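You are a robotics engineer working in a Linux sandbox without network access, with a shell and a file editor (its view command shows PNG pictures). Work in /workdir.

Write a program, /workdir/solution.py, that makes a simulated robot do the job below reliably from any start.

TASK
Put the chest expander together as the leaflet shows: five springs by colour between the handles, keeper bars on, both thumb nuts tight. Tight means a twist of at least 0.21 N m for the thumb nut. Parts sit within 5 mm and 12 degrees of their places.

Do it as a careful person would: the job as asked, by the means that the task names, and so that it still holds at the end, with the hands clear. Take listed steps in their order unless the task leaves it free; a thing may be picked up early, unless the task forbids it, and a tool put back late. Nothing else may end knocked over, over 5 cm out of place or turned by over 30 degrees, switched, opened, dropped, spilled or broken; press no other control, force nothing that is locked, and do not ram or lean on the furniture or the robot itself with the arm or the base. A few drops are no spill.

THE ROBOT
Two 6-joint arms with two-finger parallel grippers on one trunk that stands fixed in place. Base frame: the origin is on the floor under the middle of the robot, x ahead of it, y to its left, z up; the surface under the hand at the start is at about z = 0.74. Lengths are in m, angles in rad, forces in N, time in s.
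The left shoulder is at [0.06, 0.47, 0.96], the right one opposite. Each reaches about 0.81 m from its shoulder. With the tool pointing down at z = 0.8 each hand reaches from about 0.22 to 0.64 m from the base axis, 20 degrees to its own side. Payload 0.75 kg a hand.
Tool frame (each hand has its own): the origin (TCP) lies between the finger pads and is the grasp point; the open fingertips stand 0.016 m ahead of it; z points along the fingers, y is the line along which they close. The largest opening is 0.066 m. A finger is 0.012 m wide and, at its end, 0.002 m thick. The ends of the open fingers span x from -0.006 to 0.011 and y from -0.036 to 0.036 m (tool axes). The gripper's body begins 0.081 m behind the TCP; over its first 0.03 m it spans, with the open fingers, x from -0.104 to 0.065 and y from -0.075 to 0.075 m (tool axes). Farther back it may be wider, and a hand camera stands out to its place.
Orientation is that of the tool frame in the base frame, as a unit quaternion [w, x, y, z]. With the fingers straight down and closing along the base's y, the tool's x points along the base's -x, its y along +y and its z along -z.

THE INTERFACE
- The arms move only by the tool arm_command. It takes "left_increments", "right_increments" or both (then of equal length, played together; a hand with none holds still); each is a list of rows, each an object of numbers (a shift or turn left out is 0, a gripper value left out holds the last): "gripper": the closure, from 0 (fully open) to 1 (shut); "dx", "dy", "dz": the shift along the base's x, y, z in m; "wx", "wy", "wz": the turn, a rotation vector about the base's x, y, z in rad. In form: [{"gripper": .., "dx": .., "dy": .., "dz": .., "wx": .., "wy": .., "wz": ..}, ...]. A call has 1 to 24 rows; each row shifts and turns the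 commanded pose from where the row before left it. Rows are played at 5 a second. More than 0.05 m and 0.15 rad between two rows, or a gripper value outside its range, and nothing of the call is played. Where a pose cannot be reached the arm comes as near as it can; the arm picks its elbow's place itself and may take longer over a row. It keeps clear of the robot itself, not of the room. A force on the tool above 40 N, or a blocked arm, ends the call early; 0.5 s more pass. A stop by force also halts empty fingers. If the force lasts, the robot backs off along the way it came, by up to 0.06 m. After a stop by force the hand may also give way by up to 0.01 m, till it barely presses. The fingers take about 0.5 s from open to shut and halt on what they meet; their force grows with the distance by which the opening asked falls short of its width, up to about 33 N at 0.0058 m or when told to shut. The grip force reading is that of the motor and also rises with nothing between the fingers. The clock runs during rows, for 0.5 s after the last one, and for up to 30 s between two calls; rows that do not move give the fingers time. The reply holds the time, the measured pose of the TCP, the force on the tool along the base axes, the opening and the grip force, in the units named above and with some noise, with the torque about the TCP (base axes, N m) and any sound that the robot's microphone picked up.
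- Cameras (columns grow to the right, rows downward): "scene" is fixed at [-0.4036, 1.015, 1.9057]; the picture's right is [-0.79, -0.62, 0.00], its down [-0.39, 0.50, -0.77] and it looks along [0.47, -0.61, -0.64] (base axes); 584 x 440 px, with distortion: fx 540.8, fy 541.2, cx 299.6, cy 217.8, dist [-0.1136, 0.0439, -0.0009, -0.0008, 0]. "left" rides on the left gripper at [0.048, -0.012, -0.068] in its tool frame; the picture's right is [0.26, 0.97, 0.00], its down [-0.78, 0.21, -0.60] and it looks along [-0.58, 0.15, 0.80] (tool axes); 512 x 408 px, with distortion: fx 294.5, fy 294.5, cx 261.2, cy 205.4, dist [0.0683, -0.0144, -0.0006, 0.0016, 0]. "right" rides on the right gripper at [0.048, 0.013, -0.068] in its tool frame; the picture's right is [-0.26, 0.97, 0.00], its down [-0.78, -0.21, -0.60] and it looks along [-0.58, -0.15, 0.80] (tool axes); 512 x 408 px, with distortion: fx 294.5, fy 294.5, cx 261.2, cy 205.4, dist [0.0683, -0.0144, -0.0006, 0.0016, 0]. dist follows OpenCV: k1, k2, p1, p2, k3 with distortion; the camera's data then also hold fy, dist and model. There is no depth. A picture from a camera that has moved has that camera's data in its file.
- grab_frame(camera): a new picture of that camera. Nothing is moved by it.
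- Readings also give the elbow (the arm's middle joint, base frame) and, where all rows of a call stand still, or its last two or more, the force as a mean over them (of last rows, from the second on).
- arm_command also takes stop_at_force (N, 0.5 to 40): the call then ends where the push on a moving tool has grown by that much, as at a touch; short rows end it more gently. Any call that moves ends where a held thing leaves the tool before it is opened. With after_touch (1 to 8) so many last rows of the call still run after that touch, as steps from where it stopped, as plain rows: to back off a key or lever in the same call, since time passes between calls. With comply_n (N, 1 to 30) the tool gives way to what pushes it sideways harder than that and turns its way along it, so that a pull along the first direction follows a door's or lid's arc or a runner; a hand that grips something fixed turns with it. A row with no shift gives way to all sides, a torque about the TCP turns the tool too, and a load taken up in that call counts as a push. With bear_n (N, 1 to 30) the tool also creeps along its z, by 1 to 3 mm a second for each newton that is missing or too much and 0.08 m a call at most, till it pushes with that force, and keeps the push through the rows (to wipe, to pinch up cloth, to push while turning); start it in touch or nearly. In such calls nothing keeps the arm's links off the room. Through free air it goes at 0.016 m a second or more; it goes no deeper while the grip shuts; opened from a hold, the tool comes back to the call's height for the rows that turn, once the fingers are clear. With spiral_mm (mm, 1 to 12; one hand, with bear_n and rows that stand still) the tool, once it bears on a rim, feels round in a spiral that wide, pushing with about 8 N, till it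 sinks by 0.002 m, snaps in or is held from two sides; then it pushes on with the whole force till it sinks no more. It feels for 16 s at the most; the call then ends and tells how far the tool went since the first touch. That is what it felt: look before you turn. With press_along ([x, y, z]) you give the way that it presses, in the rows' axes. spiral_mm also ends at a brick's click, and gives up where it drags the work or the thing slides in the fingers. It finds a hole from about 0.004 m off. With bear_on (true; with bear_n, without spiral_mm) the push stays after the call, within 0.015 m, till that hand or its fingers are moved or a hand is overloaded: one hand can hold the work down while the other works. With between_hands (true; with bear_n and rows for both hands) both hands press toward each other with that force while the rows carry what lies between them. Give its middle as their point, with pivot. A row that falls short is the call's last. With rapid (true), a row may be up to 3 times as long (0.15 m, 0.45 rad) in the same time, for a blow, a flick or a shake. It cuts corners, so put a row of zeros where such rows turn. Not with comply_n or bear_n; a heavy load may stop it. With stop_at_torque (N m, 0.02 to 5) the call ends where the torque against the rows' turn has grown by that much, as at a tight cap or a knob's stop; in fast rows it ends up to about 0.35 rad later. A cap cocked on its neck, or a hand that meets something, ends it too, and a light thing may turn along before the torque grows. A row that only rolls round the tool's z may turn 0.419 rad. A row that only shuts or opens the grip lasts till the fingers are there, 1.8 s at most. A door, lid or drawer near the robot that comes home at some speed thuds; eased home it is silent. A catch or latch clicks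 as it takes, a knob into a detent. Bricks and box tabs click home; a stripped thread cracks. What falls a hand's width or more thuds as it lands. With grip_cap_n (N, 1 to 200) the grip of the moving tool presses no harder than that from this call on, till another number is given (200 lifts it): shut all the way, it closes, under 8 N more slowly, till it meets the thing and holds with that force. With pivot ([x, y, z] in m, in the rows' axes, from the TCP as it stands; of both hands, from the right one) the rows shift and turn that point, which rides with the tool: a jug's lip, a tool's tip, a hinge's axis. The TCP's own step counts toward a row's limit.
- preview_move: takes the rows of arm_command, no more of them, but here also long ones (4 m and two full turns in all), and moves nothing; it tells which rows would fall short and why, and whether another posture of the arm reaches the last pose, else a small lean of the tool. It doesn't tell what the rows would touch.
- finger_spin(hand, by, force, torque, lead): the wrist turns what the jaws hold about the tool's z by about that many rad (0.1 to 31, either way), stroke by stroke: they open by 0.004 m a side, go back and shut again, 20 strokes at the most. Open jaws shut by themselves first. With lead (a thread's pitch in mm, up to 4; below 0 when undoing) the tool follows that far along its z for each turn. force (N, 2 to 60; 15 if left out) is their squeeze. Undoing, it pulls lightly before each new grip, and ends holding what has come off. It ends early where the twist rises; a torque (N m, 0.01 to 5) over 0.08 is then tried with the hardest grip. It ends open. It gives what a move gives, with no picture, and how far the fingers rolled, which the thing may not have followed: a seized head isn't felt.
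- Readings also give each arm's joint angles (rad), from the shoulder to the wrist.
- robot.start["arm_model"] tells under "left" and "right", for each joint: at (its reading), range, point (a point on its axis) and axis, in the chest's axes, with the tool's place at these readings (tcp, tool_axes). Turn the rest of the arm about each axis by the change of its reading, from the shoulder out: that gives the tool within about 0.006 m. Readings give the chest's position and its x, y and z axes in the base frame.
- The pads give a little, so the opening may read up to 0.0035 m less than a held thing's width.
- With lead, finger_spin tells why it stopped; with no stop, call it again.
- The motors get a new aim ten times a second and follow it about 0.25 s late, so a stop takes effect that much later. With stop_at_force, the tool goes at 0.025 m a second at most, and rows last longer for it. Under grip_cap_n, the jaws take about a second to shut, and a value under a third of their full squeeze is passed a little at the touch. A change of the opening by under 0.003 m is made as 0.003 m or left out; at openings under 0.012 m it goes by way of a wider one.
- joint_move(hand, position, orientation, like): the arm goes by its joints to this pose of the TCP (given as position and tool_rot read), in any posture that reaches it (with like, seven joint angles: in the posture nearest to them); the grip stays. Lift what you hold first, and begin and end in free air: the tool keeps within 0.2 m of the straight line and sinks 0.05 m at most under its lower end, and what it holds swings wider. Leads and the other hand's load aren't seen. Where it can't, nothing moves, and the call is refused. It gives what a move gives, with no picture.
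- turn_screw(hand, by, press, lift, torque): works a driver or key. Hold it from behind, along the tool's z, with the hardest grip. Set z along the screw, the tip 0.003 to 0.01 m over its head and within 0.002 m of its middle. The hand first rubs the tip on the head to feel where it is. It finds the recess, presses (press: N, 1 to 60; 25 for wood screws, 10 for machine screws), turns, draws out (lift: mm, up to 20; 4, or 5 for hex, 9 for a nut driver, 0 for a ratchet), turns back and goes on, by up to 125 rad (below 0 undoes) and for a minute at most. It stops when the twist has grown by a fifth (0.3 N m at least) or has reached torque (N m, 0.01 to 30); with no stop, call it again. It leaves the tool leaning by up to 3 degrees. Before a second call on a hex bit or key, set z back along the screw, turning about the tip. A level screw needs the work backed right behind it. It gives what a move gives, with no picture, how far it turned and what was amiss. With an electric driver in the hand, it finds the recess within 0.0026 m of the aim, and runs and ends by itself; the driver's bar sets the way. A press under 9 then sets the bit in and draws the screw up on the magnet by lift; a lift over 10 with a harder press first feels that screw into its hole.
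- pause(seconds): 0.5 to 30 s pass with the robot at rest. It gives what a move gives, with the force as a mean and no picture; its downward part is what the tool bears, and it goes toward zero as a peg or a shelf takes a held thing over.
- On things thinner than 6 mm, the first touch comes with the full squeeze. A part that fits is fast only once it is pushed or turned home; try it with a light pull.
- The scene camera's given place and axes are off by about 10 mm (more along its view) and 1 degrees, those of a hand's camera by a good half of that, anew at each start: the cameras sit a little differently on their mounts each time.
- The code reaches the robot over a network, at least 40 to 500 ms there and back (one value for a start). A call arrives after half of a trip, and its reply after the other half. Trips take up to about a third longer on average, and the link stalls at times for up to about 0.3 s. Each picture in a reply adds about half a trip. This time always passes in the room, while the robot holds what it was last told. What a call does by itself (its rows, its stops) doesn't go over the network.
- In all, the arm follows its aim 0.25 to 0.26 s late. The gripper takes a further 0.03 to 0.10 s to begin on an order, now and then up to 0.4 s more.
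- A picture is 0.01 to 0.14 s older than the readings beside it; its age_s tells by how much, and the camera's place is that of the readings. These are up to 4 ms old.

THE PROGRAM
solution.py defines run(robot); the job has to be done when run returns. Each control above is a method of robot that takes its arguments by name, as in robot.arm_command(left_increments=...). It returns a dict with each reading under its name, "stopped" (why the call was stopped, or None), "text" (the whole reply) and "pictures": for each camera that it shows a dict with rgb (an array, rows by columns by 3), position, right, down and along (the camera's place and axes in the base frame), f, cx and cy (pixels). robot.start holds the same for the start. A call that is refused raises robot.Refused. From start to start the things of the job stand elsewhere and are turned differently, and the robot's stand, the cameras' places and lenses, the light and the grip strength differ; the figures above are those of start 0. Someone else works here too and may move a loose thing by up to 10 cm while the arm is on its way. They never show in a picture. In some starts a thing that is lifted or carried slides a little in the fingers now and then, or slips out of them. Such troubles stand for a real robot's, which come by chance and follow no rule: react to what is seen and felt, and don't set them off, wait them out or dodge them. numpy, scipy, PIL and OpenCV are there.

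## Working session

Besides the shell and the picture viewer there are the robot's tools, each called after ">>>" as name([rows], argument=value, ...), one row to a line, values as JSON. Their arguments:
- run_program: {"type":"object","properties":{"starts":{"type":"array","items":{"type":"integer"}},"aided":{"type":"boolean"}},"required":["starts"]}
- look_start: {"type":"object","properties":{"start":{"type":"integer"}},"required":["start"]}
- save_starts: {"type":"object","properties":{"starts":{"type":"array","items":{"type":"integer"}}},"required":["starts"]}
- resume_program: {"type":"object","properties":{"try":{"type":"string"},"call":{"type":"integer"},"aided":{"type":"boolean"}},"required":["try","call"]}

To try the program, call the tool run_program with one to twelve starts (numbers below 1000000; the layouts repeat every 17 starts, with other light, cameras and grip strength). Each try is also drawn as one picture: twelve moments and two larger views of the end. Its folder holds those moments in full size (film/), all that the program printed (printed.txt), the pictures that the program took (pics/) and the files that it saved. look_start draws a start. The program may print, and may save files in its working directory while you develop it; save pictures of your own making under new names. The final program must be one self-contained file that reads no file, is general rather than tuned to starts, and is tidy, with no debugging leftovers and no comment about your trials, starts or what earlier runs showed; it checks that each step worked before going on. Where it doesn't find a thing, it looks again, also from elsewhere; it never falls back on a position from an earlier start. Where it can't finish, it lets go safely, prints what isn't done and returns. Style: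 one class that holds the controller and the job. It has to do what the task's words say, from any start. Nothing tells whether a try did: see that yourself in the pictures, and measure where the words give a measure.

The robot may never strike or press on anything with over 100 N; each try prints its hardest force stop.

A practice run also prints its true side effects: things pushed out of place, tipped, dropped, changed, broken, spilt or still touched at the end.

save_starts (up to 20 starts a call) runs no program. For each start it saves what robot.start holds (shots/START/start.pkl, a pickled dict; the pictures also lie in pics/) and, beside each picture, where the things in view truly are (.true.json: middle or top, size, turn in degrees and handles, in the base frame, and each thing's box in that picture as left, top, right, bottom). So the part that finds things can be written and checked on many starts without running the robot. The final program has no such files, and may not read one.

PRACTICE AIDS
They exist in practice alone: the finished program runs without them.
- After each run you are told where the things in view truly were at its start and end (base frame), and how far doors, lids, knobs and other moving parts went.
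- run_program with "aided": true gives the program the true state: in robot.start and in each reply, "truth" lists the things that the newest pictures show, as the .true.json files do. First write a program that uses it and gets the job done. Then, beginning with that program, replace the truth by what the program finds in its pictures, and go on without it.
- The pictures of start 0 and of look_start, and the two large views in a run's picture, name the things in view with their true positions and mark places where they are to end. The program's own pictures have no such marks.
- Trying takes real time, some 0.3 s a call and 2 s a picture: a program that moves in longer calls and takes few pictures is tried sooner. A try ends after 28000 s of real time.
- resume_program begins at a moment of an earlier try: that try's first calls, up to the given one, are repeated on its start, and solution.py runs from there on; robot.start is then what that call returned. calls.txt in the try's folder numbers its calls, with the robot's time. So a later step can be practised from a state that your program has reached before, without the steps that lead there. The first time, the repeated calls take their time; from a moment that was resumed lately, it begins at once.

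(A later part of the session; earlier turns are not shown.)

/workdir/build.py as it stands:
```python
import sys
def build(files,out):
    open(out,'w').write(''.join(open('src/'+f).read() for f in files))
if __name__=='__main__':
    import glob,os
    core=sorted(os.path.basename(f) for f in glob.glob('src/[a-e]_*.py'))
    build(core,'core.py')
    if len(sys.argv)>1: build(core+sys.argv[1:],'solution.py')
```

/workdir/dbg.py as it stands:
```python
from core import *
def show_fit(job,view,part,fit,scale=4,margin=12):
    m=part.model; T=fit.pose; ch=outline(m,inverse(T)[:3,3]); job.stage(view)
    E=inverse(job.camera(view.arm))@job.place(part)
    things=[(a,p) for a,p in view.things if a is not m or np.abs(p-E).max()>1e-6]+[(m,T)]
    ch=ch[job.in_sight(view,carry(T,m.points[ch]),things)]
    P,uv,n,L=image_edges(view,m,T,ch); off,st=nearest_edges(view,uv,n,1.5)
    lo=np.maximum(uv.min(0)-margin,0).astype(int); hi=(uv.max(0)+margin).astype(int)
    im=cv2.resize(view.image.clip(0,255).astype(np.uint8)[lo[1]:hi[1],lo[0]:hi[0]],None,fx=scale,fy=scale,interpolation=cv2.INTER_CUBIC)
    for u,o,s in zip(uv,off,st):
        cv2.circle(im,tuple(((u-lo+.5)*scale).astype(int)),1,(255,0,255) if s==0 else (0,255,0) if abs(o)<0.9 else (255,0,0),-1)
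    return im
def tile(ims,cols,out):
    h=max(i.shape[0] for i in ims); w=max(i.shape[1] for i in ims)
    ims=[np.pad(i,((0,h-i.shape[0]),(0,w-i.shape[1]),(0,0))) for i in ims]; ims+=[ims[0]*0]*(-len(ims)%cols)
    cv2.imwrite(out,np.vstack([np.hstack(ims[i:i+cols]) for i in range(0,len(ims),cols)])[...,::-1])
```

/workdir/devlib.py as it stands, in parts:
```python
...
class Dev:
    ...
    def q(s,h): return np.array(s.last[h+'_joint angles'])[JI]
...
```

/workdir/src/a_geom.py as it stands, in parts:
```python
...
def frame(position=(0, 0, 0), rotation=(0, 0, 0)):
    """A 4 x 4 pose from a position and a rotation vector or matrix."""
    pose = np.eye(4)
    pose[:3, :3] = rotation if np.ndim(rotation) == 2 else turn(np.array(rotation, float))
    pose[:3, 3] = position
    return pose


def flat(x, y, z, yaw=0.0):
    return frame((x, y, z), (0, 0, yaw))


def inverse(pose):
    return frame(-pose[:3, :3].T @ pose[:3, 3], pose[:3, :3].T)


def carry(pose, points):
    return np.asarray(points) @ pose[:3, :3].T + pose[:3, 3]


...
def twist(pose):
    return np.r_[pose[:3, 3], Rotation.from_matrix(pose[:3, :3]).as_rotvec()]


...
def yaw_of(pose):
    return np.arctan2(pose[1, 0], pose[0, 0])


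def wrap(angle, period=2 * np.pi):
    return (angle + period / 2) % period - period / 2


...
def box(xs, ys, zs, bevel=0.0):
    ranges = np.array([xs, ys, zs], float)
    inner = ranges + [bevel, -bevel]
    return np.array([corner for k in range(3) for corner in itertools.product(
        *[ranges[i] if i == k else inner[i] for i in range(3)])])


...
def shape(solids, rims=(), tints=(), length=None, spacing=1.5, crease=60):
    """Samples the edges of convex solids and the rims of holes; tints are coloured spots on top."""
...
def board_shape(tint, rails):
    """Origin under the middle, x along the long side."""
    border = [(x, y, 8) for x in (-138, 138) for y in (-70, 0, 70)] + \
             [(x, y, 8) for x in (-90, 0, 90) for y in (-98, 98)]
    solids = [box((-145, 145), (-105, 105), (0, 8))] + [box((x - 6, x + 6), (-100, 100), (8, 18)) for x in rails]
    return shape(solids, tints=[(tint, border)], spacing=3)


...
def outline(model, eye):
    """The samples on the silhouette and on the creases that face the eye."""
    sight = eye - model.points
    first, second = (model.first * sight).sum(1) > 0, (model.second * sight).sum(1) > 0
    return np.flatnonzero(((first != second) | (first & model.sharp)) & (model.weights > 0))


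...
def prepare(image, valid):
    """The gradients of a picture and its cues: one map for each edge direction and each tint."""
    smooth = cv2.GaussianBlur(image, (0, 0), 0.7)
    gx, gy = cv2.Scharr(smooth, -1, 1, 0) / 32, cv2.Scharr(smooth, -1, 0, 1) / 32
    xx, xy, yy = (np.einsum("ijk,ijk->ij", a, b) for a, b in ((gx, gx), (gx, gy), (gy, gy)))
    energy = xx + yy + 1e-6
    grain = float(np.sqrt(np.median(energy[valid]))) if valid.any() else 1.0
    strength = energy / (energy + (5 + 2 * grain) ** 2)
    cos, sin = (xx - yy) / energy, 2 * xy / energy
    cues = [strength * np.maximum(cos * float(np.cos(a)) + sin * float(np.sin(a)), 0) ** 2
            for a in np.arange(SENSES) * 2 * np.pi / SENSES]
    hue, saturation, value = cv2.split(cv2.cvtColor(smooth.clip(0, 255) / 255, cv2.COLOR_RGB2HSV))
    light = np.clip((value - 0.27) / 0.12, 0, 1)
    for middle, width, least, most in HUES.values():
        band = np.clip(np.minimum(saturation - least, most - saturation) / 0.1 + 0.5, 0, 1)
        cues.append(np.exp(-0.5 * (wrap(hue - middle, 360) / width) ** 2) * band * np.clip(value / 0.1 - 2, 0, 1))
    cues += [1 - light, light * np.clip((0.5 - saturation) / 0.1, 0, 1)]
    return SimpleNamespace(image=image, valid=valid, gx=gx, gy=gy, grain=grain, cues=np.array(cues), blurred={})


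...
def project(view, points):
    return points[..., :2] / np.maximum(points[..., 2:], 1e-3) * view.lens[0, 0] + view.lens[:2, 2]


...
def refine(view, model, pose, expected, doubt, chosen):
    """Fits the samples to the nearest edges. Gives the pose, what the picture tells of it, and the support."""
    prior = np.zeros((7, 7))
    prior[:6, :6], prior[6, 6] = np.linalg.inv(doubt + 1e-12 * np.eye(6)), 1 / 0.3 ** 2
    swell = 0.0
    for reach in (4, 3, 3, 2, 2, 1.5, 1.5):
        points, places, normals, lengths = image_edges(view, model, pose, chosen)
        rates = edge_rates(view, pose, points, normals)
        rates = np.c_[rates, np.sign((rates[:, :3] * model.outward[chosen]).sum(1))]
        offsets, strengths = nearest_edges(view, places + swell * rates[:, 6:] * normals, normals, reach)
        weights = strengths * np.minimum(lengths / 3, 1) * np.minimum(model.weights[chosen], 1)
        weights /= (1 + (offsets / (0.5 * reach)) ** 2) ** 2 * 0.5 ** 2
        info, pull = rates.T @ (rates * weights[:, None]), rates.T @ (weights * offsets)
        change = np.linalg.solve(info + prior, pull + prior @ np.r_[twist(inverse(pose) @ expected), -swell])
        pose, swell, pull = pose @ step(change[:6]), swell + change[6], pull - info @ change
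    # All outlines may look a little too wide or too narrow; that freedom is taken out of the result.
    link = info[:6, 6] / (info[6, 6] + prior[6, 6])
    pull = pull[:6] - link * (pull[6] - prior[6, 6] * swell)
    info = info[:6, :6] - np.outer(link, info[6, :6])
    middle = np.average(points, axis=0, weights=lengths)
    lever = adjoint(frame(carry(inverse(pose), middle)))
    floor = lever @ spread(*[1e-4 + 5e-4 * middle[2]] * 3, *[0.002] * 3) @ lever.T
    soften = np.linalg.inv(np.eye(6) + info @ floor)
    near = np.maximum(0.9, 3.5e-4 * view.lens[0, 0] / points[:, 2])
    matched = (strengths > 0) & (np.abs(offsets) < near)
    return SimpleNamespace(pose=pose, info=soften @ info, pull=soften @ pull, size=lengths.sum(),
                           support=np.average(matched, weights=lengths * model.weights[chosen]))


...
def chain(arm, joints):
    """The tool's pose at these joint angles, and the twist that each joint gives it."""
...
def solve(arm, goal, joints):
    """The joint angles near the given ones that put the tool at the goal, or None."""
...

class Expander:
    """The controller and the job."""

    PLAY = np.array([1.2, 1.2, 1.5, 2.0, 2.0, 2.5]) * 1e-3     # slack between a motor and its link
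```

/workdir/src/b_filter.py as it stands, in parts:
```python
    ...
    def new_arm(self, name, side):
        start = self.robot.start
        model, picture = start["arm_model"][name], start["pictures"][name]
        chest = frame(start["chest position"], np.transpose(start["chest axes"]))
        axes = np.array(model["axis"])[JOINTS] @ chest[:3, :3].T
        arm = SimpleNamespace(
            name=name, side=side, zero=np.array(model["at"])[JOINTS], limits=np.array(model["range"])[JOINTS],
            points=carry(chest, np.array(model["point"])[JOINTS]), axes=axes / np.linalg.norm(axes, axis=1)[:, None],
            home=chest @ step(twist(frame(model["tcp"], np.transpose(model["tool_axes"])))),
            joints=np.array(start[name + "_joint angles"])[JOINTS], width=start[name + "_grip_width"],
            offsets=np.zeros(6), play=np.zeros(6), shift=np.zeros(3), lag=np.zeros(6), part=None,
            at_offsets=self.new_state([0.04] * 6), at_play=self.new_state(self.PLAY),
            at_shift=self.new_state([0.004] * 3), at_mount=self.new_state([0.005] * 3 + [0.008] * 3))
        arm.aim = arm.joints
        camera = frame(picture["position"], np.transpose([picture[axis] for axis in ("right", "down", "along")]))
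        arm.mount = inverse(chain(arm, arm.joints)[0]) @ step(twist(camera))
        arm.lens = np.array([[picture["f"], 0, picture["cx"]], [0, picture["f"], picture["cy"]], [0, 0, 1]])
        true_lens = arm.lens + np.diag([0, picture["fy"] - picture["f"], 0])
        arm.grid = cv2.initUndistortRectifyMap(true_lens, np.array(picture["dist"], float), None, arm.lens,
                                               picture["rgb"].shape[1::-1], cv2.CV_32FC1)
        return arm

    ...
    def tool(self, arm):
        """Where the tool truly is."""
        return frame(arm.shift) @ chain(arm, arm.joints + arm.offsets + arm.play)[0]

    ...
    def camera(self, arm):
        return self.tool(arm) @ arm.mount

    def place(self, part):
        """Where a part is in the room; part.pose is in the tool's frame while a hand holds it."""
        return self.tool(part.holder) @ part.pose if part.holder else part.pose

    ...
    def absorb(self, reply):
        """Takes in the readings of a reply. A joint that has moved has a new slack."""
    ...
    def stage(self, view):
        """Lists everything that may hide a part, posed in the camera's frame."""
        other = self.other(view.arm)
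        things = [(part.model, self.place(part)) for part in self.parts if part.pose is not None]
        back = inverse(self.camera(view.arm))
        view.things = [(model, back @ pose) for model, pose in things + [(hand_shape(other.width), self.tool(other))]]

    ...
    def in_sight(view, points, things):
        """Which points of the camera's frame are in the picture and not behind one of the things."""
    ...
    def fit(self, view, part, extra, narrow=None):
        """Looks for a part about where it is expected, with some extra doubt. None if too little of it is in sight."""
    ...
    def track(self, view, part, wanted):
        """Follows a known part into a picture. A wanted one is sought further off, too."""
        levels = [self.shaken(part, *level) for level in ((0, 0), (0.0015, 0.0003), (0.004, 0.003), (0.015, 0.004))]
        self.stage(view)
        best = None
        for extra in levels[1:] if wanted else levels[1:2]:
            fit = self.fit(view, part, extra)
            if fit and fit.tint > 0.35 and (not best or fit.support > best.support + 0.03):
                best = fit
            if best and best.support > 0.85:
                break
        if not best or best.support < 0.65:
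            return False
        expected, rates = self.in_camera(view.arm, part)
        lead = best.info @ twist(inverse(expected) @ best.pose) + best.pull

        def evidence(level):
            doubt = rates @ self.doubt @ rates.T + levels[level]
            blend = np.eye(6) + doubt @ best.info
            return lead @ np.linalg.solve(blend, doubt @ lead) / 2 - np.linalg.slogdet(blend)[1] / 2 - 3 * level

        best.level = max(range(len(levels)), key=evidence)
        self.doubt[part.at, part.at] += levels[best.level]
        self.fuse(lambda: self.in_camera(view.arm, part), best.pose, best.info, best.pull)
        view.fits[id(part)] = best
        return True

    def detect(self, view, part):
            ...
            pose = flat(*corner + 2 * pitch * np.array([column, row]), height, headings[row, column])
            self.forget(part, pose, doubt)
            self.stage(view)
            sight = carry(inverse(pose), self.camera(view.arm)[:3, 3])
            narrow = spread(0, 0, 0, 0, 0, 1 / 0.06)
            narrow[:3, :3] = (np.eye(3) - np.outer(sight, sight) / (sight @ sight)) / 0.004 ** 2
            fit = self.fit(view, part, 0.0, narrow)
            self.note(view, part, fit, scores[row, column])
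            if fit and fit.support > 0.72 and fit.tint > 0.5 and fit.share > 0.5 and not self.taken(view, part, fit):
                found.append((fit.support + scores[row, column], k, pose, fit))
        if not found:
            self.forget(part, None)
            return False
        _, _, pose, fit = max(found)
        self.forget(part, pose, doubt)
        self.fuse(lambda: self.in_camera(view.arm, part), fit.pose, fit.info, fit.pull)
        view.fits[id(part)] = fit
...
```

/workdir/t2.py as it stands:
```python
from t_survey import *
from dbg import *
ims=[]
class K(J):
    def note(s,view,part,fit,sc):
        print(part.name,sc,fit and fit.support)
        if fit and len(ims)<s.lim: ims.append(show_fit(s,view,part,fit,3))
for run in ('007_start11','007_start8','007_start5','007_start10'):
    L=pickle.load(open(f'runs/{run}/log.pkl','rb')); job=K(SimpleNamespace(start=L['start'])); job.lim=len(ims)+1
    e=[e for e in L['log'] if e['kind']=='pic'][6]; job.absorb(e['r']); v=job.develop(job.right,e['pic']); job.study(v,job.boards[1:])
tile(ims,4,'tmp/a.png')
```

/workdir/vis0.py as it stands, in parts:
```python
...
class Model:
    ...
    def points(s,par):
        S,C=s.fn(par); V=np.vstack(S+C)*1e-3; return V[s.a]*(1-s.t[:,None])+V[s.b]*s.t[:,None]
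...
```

View /workdir/tmp/a.png

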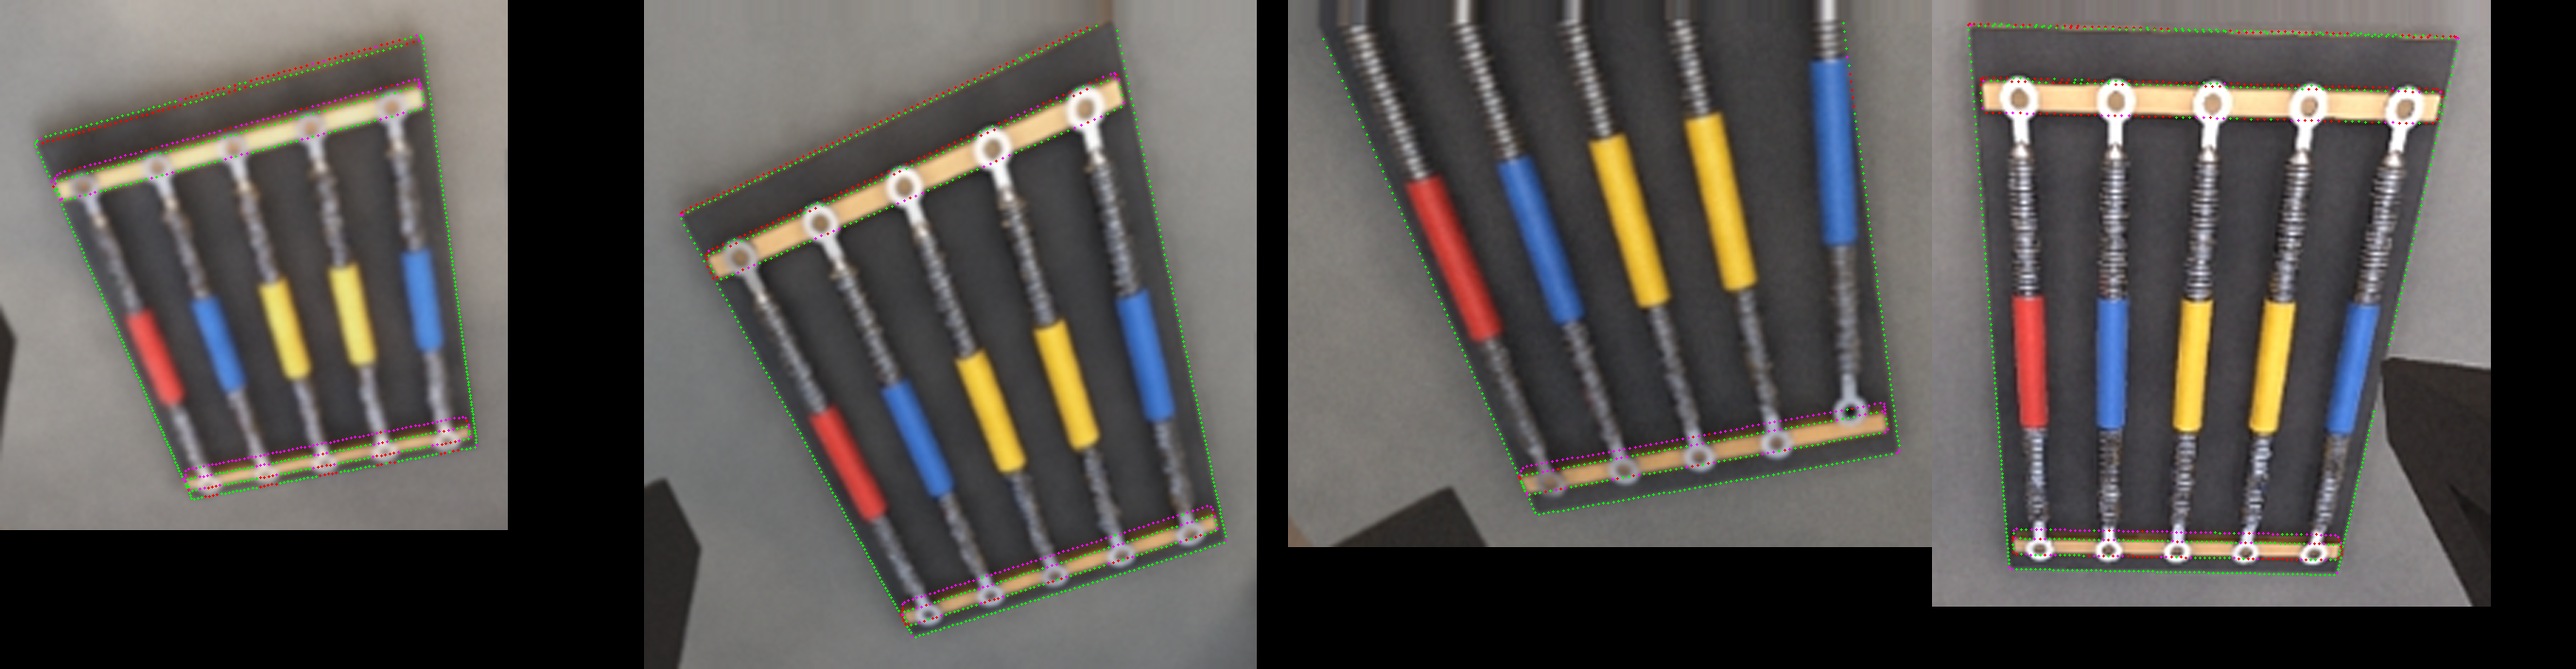

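```bash
cd /workdir; export OMP_NUM_THREADS=1 OPENBLAS_NUM_THREADS=1; python3 - <<'EOF'
s=open('src/a_geom.py').read()
s=s.replace('''box((x - 6, x + 6), (-100, 100), (8, 18)) for x in rails]
    return shape(solids, tints=[(tint, border)], spacing=3)''','''box((x - 6, x + 6), (-99, 99), (7, 18)) for x in rails]
    model = shape(solids, tints=[(tint, border)], spacing=3)
    model.weights *= np.isin(np.round(model.points[:, 2] * 1e3, 2), (8, 18))        # only the upper edges stand out
    return model''')
open('src/a_geom.py','w').write(s)
EOF
python3 build.py; python3 t2.py | head -3;  (python3 t_survey.py 007_start3 007_start5 007_start6 > tmp/1.txt 2>&1 &  python3 t_survey.py 007_start8 007_start10 007_start11 > tmp/2.txt 2>&1; wait); cat tmp/1.txt tmp/2.txt
```

```text
dark board 0.88411546 0.7788927486001093
dark board 0.73174626 0.5252677905236895
dark board 0.7164551 0.3489683014259388
l be1.00/n ha0.86/n ke0.96/n ke0.95/n th0.93/n th0.94/n
l be0.99/0 ha0.86/0 ke0.99/0 th0.94/0
l be1.00/0 ha0.77/0 ke0.95/0 ke0.97/0 th0.94/0
l be1.00/0 ha0.79/0 ha0.89/n ke0.90/0 ke0.86/0 th0.89/0
r da0.80/n re0.83/n bl0.78/n ye0.77/n ye0.79/n
r da0.80/0 re0.83/0 bl0.80/0 bl0.77/n ye0.83/0 ye0.83/0
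r da0.84/0 re0.82/0 bl0.84/0 bl0.76/0 ye0.85/0 ye0.88/0
r be0.96/0 da0.80/0 re0.72/1 bl0.68/1 ye0.74/1
007_start3 9 s be[ 8 -2  0]0 da[-8  2  0]-0 ha[ 8 -2  0]-0 ha[ 8 -4  1]0 re[-9 -1  0]1 bl[-7 -2  0]-0 bl[-9  1  0]-1 ye[-8 -2  0]-0 ye[-8  1  0]-0 ke[ 8 -2  0]0 ke[ 9 -3  0]0 th[ 8 -1 -1]0 th[10 -1 -1]-0
l be1.00/n ha0.92/n ke0.96/n ke0.96/n th0.96/n th0.91/n
l be1.00/0 ha0.93/0 ke0.89/0 ke0.90/0 th0.95/0 th0.97/0
l be1.00/0 ha0.89/0 ke0.96/0 ke0.94/0 th0.96/0
l be1.00/0 ha0.88/0 ha0.85/n ke0.93/0 ke0.94/0 th0.86/0
r da0.78/n bl0.78/n ye0.78/n ye0.79/n
r da0.88/0 re0.72/n bl0.71/0 bl0.72/n ye0.82/0 ye0.83/0
r da0.94/0 re0.71/0 bl0.78/0 bl0.70/0 ye0.86/0 ye0.83/0
r da0.85/0 ha0.81/0 bl0.71/0
007_start5 8 s be[ 4 -3  0]-1 da[-2 -3  0]-1 ha[ 5 -3  0]-1 ha[ 3 -4  1]-0 re[-2 -3  0]-0 bl[-1 -3  1]-1 bl[-3 -3  1]-1 ye[-2 -3  0]-1 ye[-1 -4  0]-1 ke[ 4 -4  1]-1 ke[ 4 -4  0]-1 th[ 5 -2  0]0 th[ 5 -3 -1]-0
l be0.99/n ha0.87/n ha0.88/n ke0.91/n ke0.89/n th0.89/n th0.86/n
l be0.99/0 ha0.89/0 ke0.96/0 ke0.97/0 th0.96/0 th0.94/0
l be1.00/0 ha0.90/0 ha0.93/0 ke0.94/0 ke0.96/0 th0.99/0 th0.94/0
l be0.99/0 ha0.80/0 ha0.85/0 ke0.87/0 ke0.73/0
r da0.76/n bl0.73/n ye0.75/n
r da0.80/0 re0.73/n
r da0.84/0 re0.76/0 bl0.72/n bl0.73/0 ye0.81/0 ye0.80/n
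r da0.79/0 re0.74/1 bl0.65/0 bl0.69/0 ye0.69/0 ye0.67/0
007_start6 8 s be[-9  0  0]0 da[ -3 -10   0]-1 ha[-9  0 -1]0 ha[-8 -1  0]-0 re[ -4 -10   2]-0 bl[ -4 -10   2]-1 bl[ -1 -10   1]-1 ye[ -3 -11   1]-1 ye[ -2 -11   1]-1 ke[-9  0  0]0 ke[-9  0  0]0 th[-9  0  0]-0 th[-9  0 -1]0
l be0.88/n ha0.90/n ha0.86/n ke0.96/n ke0.92/n th0.88/n
l be0.98/0 ha0.90/0 ke0.97/0 ke0.97/0 th0.92/0 th0.91/n
l be0.96/0 ha0.90/0 ha0.87/0 ke0.95/0 ke0.93/0 th0.97/0
l be0.99/0 ha0.91/0 ke0.86/0 ke0.80/0
r da0.81/n ye0.74/n
r da0.78/0 bl0.78/n ye0.83/0
r da0.85/0 re0.73/n bl0.74/0 bl0.79/n ye0.84/0 ye0.75/n
r da0.78/0 ye0.68/0
007_start8 8 s be[ 0 -2  0]-0 da[  4 -11   0]-1 ha[ 0 -1  0]-1 ha[-1 -2  0]0 re[  4 -12  -1]-1 bl[  3 -10   2]-1 bl[  7 -10  -1]-1 ye[  4 -11   2]-1 ye[  6 -11  -2]-1 ke[ 0 -2  0]-0 ke[ 0 -2  0]0 th[ 0 -1 -1]-0 th[ 0 -2  0]-0
l be0.99/n ha0.89/n ha0.92/n ke0.95/n ke0.93/n th0.93/n
l be1.00/0 ha0.90/0 ha0.89/0 ke0.97/0 ke0.97/0 th0.96/0 th0.95/n
l be1.00/0 ha0.83/0 ha0.92/0 ke0.91/0 ke0.98/0 th0.96/0 th0.93/0
l be0.99/0 ha0.87/0 ha0.89/0 ke0.82/0 th0.80/0
r re0.80/n bl0.76/n ye0.79/n ye0.78/n
r re0.82/0 bl0.78/0 ye0.80/0 ye0.78/0
r da0.87/n re0.81/0 bl0.82/0 bl0.78/n ye0.84/0 ye0.84/0
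r da0.84/0 ha0.98/0 bl0.71/0 bl0.71/0 ye0.75/0 ye0.71/0
007_start10 8 s be[-10   4   0]1 da[-1  5  0]1 ha[-10   3  -1]1 ha[-7  3  0]0 re[ 1  4 -1]1 bl[ 0  4 -1]1 bl[-1  5 -1]1 ye[ 0  4 -1]1 ye[ 0  5 -1]1 ke[-9  4  0]2 ke[-10   5   0]1 th[-11   4  -1]0 th[-10   4  -1]0
l be0.97/n ha0.81/n ke0.89/n ke0.85/n th0.91/n th0.89/n
l be0.99/0 ha0.85/0 ke0.97/0 ke0.95/0 th0.93/0 th0.90/0
l be1.00/0 ha0.90/0 ha0.93/n ke0.95/0 ke0.94/0 th0.99/0 th0.94/0
l be0.96/0 ha0.81/0 ha0.82/0 ke0.83/0 ke0.67/2
r 
r 
r 
r bl0.72/n
007_start11 9 s be[4 8 0]1 da MISSING ha[ 4  8 -1]1 ha[ 6  8 -1]0 re MISSING bl[-17  12  -4]2 bl MISSING ye MISSING ye MISSING ke[3 8 0]1 ke[ 2  7 -1]1 th[3 7 0]0 th[3 8 0]-0
```

```bash
cd /workdir; export OMP_NUM_THREADS=1 OPENBLAS_NUM_THREADS=1; python3 t_survey.py 007_start11 -v | grep -E "dark|^r"; python3 t_survey.py 007_start10 -v | grep -E "dark|^r"
```

```text
   cand dark board [ 0.624 -0.309] 0 0.75 0.65 0.62 1.00
r 
r 
   cand dark board [ 0.63  -0.306] 0 0.89 0.78 0.49 1.00
   cand dark board [ 0.63  -0.282] 0 0.73 0.54 0.75 1.00
   cand dark board [ 0.63  -0.378] 92 0.71 0.35 0.67 0.78
   cand dark board [ 0.642 -0.237] 88 0.7 0.36 0.65 0.70
   cand dark board [ 0.6   -0.306] 0 0.7 0.49 0.81 1.00
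r 
r bl0.72/n
   cand dark board [ 0.51  -0.273] 164 0.74 0.85 0.35 0.85
   cand dark board [ 0.528 -0.237] 72 0.72 0.52 0.70 0.65
r re0.80/n bl0.76/n ye0.79/n ye0.78/n
r re0.82/0 bl0.78/0 ye0.80/0 ye0.78/0
   cand dark board [ 0.537 -0.273] 164 0.96 0.87 0.66 0.94
   cand dark board [ 0.543 -0.249] 164 0.8 0.64 0.47 0.75
   cand dark board [ 0.531 -0.294] 164 0.79 0.60 0.48 0.91
   cand dark board [ 0.507 -0.264] 164 0.72 0.66 0.71 0.65
r da0.87/n re0.81/0 bl0.82/0 bl0.78/n ye0.84/0 ye0.84/0
r da0.84/0 ha0.98/0 bl0.71/0 bl0.71/0 ye0.75/0 ye0.71/0
```

View /workdir/tmp/o_007_start11.png

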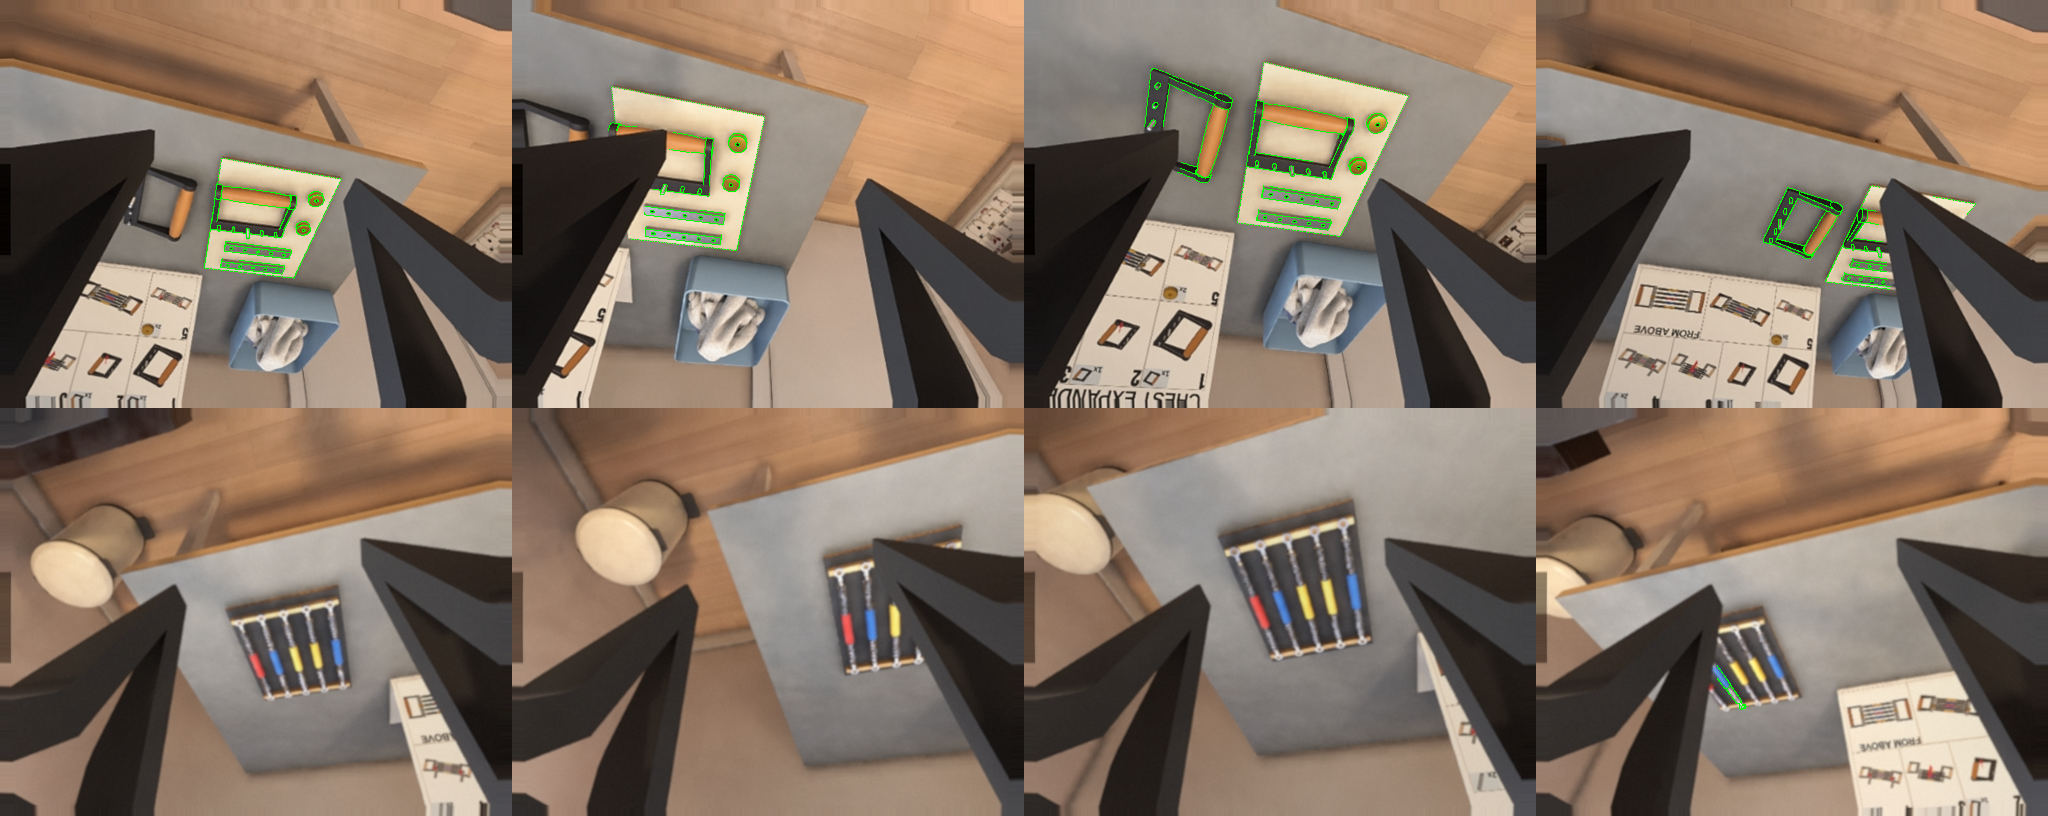

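```bash
cd /workdir; export OMP_NUM_THREADS=1 OPENBLAS_NUM_THREADS=1; python3 - <<'EOF'
s=open('src/a_geom.py').read()
s=s.replace('''    border = [(x, y, 8) for x in (-138, 138) for y in (-70, 0, 70)] + \\
             [(x, y, 8) for x in (-90, 0, 90) for y in (-98, 98)]
''','''    bare = [(x, y, 8) for x in (-80, -40, 0, 40, 80) for y in (-63, -21, 21, 63)]
    if not rails:
        bare = [(x, y, 8) for x in (-138, -70, 0, 70, 138) for y in (-98, 0, 98) if abs(x) > 100 or y]
''').replace("tints=[(tint, border)]","tints=[(tint, bare)]")
s=s.replace('''    light = np.clip((value - 0.27) / 0.12, 0, 1)
''','').replace('''    cues += [1 - light, light * np.clip((0.5 - saturation) / 0.1, 0, 1)]''','''    cues += [np.clip((0.42 - value) / 0.1, 0, 1), np.clip(np.minimum(value - 0.25, 0.5 - saturation) / 0.1, 0, 1)]''')
s=s.replace("near = np.maximum(0.9,","near = np.maximum(1.0,")
s=s.replace('''class Expander:
    """The controller and the job."""

    PLAY = np.array([1.2, 1.2, 1.5, 2.0, 2.0, 2.5]) * 1e-3     # slack between a motor and its link
''','''def downward(position, yaw, tilt=0.0):
    """A tool pose with the fingers down and its x along the heading; tilt swings the fingers toward its -x."""
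    return flat(*position, yaw) @ frame(rotation=(np.pi, 0, 0)) @ frame(rotation=(0, -tilt, 0))


def raised(pose, height):
    return frame((0, 0, height)) @ pose


class Expander:
    """The controller and the job."""

    PLAY = np.array([1.2, 1.2, 1.5, 2.0, 2.0, 2.5]) * 1e-3     # slack between a motor and its link
    BAND = np.array([4.5, 11, 7, 3, 3, 3]) * 1e-3              # first guess of how far each joint trails its aim
    OPEN = 0.066
''')
open('src/a_geom.py','w').write(s)
s=open('src/b_filter.py').read()
s=s.replace("lag=np.zeros(6), part=None,","bias=np.zeros(6), band=self.BAND, part=None,")
s=s.replace("fit.support > 0.72 and fit.tint > 0.5","fit.support > 0.68 and fit.tint > 0.45").replace("best.support < 0.65","best.support < 0.63")
open('src/b_filter.py','w').write(s)
EOF
cat > src/c_motion.py <<'EOF'
    # ---------------------------------------------------------------------------------- moving

    def call(self, control, **arguments):
        reply = self.absorb(getattr(self.robot, control)(**arguments))
        if reply["stopped"]:
            for arm in self.arms:
                if arm.name + "_increments" in arguments:
                    arm.aim = arm.joints
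        return reply

    def reach(self, arm, goal, near=None, elbow=0.5):
        """The joint readings that put the tool truly at the goal, or None if the arm cannot take that pose well."""
        bearing = -np.arctan2(*(goal[:3, 3] - arm.points[1])[1::-1])
        seed = near if near is not None else np.array([bearing, 0, 1.2, 0, 1.4, bearing + yaw_of(goal) + np.pi])
        joints = solve(arm, frame(-arm.shift) @ goal, seed + arm.offsets)
        if joints is None:
            return None
        joints = joints - arm.offsets
        joints[5] = wrap(joints[5])
        inside = (joints > arm.limits[:, 0] + 0.06).all() and (joints < arm.limits[:, 1] - 0.06).all()
        return joints if inside and joints[2] > elbow and abs(joints[3]) < 1.5 and joints[4] > 0.25 else None

    def move(self, arm, goal, pace=1.0, touch=False):
        """Takes the tool along a straight line, aiming past each joint's friction."""
        target = self.reach(arm, goal, elbow=0.3)
        if target is None:
            raise RuntimeError(f"the {arm.name} hand cannot reach {goal[:3, 3].round(2)}")
        start, target = arm.joints, target - arm.play * np.exp(-np.abs(target - arm.joints) / 0.03)
        begin, end = chain(arm, start)[0], chain(arm, target)[0]
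        span = max(np.linalg.norm(end[:3, 3] - begin[:3, 3]) / 0.04, np.abs(target - start).max() / 0.11)
        count = int(np.ceil(1.5 * span / pace + 1e-6))
        rows, before, aim = [], start, chain(arm, arm.aim)[0]
        for share in 0.5 - 0.5 * np.cos(np.pi * np.arange(1, count + 1) / count):
            joints = start + share * (target - start)
            straight = solve(arm, frame(begin[:3, 3] + share * (end - begin)[:3, 3], chain(arm, joints)[0][:3, :3]), joints)
            joints = straight if straight is not None and straight[2] > 0.3 else joints
            sense = np.sign(joints - before) * (np.abs(joints - start) > 0.001)
            before, arm.aim = joints, joints + arm.bias + arm.band * sense
            rows += self.rows(aim, chain(arm, arm.aim)[0])
            aim = chain(arm, arm.aim)[0]
        for first in range(0, len(rows), 24):
            if self.call("arm_command", **{arm.name + "_increments": rows[first:first + 24]})["stopped"]:
                return False
        if not touch:
            error, far = (target - arm.joints) * np.abs(sense), np.abs(target - start) > 0.04
            arm.bias = arm.bias + error * np.where(far, 0.7, 0.45)
            arm.band = np.clip(arm.band + error * sense * np.where(far, 0.1, 0.3), 0.3 * self.BAND, 2 * self.BAND)
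        return True

    @staticmethod
    def rows(begin, end):
        change = np.r_[end[:3, 3] - begin[:3, 3], twist(end @ inverse(begin))[3:]]
        count = int(max(np.linalg.norm(change[:3]) / 0.049, np.linalg.norm(change[3:]) / 0.148)) + 1
        return [dict(zip(("dx", "dy", "dz", "wx", "wy", "wz"), map(float, change / count))) for _ in range(count)]

    def miss(self, arm, goal, points=((0, 0, 0.012),)):
        """How far these points of the tool are from where the goal would put them."""
        return carry(self.tool(arm), points) - carry(goal, points)

    def settle(self, arm, goal, within, points=((0, 0, 0.012),), tries=6):
        """Corrects the pose until the points are close enough to their places."""
        for _ in range(tries):
            if np.linalg.norm(self.miss(arm, goal, points) * (1, 1, 0.6), axis=1).max() < within:
                return True
            self.move(arm, goal)
        return False

    def grip(self, arm, width, **options):
        closure = float(np.clip(1 - width / self.OPEN, 0, 1))
        self.call("arm_command", **{arm.name + "_increments": [{"gripper": closure}]}, **options)

    def look(self, arm, *wanted):
        """Takes a picture at rest and learns from it. Tells whether all wanted parts were made out."""
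        self.call("pause", seconds=0.5)
        view = self.develop(arm, self.robot.grab_frame(camera=arm.name)["pictures"][arm.name])
        self.view = view
        return self.study(view, wanted)

    def viewpoint(self, arm, spot, distance, yaw, tilt=0.0, lift=0.3):
        """The tool pose from which the camera has the spot above the middle of its picture."""
        pose = downward((0, 0, 0), yaw, tilt)
        return frame(spot - carry(pose @ arm.mount, distance * np.array([0, -np.sin(lift), np.cos(lift)]))) @ pose

EOF
cat > src/z_dev.py <<'EOF'


import pickle, time, traceback
np.set_printoptions(suppress=True, linewidth=220)
def overlay(job,view,scale=1):
    im=cv2.resize(np.clip(view.image,0,255).astype(np.uint8),None,fx=scale,fy=scale,interpolation=cv2.INTER_CUBIC)
    job.stage(view)
    for p in job.parts:
        if p.pose is None: continue
        T=inverse(job.camera(view.arm))@job.place(p); ch=outline(p.model,inverse(T)[:3,3]); P=carry(T,p.model.points[ch]); P=P[job.in_sight(view,P,view.things)]
        for u in project(view,P): im[min(int((u[1]+.5)*scale),im.shape[0]-1),min(int((u[0]+.5)*scale),im.shape[1]-1)]=(0,255,0) if id(p) in view.fits else (255,0,255)
    return im
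def mm(x): return (np.asarray(x)*1e3).round(1)
def six(T): t=twist(T); return np.r_[t[:3]*1e3,np.degrees(t[3:])].round(1)
class Dev(Expander):
    calls=0; looks=0; moves=None; keep=True
    def state(s):
        d={k:v for k,v in s.__dict__.items() if k not in('robot','view','moves','reply')}
        import io
        f=io.BytesIO(); p=pickle.Pickler(f); big={id(q.model):('model',i) for i,q in enumerate(s.parts)}; big.update({id(a.grid):('grid',i) for i,a in enumerate(s.arms)})
        p.persistent_id=lambda o: big.get(id(o)); p.dump(d); return f.getvalue()
    def restore(s,b):
        import io
        u=pickle.Unpickler(io.BytesIO(b)); u.persistent_load=lambda k: s.parts[k[1]].model if k[0]=='model' else s.arms[k[1]].grid
        s.__dict__.update(u.load())
    def call(s,control,**a):
        s.calls+=1; r=super().call(control,**a)
        if r['stopped']: print('  STOP',s.calls,r['stopped'][:200])
        if 'sound' in r['text'].lower() or 'heard' in r['text'].lower(): print('  SOUND',s.calls,[l for l in r['text'].split('\n') if 'sound' in l.lower() or 'heard' in l.lower()])
        return r
    def move(s,arm,goal,*a,**k):
        q0=arm.joints; ok=super().move(arm,goal,*a,**k)
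        if s.moves is None: s.moves=[]
        s.moves.append(dict(h=arm.name,q0=q0,q=arm.joints,aim=arm.aim,target=s.reach(arm,goal,elbow=0.3),miss=s.miss(arm,goal)[0],bias=arm.bias,band=arm.band,k=k,F=s.reply[arm.name+'_contact_force']))
        return ok
    def develop(s,arm,picture):
        s.calls+=1; s.looks+=1
        if s.keep: pickle.dump(dict(state=s.state(),arm=arm.name,picture=picture),open(f'L{s.calls:04d}.pkl','wb'))
        return super().develop(arm,picture)
    def study(s,v,wanted=()):
        ok=super().study(v,wanted)
        print(f'   L{s.calls}',v.arm.name[0],'ok' if ok else 'FAIL',' '.join(f"{'*' if p in wanted else ''}{p.name[:2]}"+(f"{v.fits[id(p)].support*100:.0f}/{getattr(v.fits[id(p)],'level','n')}" if id(p) in v.fits else '--') for p in s.parts if id(p) in v.fits or p in wanted))
        cv2.imwrite(f'L{s.calls:04d}.jpg',overlay(s,v)[...,::-1],[1,92]); return ok
    def mark(s,name):
        pickle.dump(dict(state=s.state(),start={k:v for k,v in s.start0.items() if k!='truth'}),open(f'M_{name}.pkl','wb')); print('MARK',name,s.calls,'t',s.reply['clock'])
def begin(robot,resume=None,cls=None):
    cls=cls or Dev
    if resume:
        d=pickle.load(open(resume,'rb')); job=cls(SimpleNamespace(start=d['start'])); job.restore(d['state']); job.robot=robot; job.start0=d['start']
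        job.call('pause',seconds=0.5)
    else:
        job=cls(robot); job.start0=robot.start; pickle.dump(robot.start,open('start.pkl','wb'))
    return job
def finish(job): pickle.dump(job.moves,open('moves.pkl','wb'))
EOF
cat > src/x1.py <<'EOF'
def run(robot):
    s=begin(robot)
    try:
        for arm,board,parts in((s.left,s.boards[0],s.handles+s.keepers+s.nuts),(s.right,s.boards[1],s.springs)):
            p=s.tool(arm)[:3,3]
            s.move(arm,downward((0.33,arm.side*0.35,1.1),np.pi)); s.look(arm,board,*parts)
            c=board.pose[:3,3]
            for dist,yaw,dx,dy in((0.38,0,0,0),(0.3,0.5,-0.03,0),(0.3,-0.5,0.03,0),(0.33,0,0,-0.12)):
                s.move(arm,s.viewpoint(arm,c+(dx,dy*arm.side,0),dist,np.pi+yaw)); s.look(arm,board,*parts)
            rng=np.random.default_rng(1)
            for k in range(8):
                g=downward((rng.uniform(0.33,0.45),arm.side*rng.uniform(0.1,0.4),0.85),np.pi+rng.uniform(-1.5,1.5)*arm.side*0.8)
                s.move(arm,raised(g,0.03)); out=[np.linalg.norm(s.miss(arm,raised(g,0.03)))]
                for i in range(4): s.move(arm,raised(g,0.03)); out.append(np.linalg.norm(s.miss(arm,raised(g,0.03))))
                o2=[]
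                for dz in (0.01,0.005,0): s.move(arm,raised(g,dz)); o2.append(mm(s.miss(arm,raised(g,dz))[0]))
                print(mm(out),*o2)
            s.move(arm,downward((0.3,arm.side*0.4,1.0),np.pi))
    except Exception: traceback.print_exc()
    finish(s)
EOF
python3 build.py z_dev.py x1.py; python3 t_survey.py 007_start11 007_start10 | grep -v '^l'
```

```text
r 
r da0.74/n ye0.75/n
r da0.81/0 bl0.68/n ye0.70/0
r da0.65/0
007_start11 9 s be[3 8 0]1 da[ 0 -3  0]0 ha[ 4  8 -1]1 ha[ 6  8 -1]0 re MISSING bl[ 3 -3 -2]0 bl MISSING ye[ 0 -3  0]0 ye MISSING ke[3 8 0]1 ke[ 1  7 -1]1 th[2 7 0]-0 th[2 8 0]0
r da0.86/n re0.76/n bl0.74/n bl0.69/n ye0.73/n ye0.74/n
r da0.84/0 re0.83/0 bl0.78/0 ye0.80/0 ye0.68/0
r da0.92/0 re0.81/0 bl0.81/0 bl0.78/0 ye0.84/0 ye0.85/0
r da0.86/0 ha0.98/0 bl0.76/0 bl0.71/0 ye0.77/0 ye0.75/0
007_start10 7 s be[-10   0   0]1 da[-5  1  0]0 ha[-9 -1 -1]1 ha[-8 -1  0]0 re[-4  1  1]0 bl[-4  1  1]0 bl[-5  1  1]0 ye[-4  0  1]0 ye[-4  1  1]0 ke[-9  0  0]1 ke[-9  0  0]1 th[-10   0  -1]-0 th[-10   0  -1]0
```

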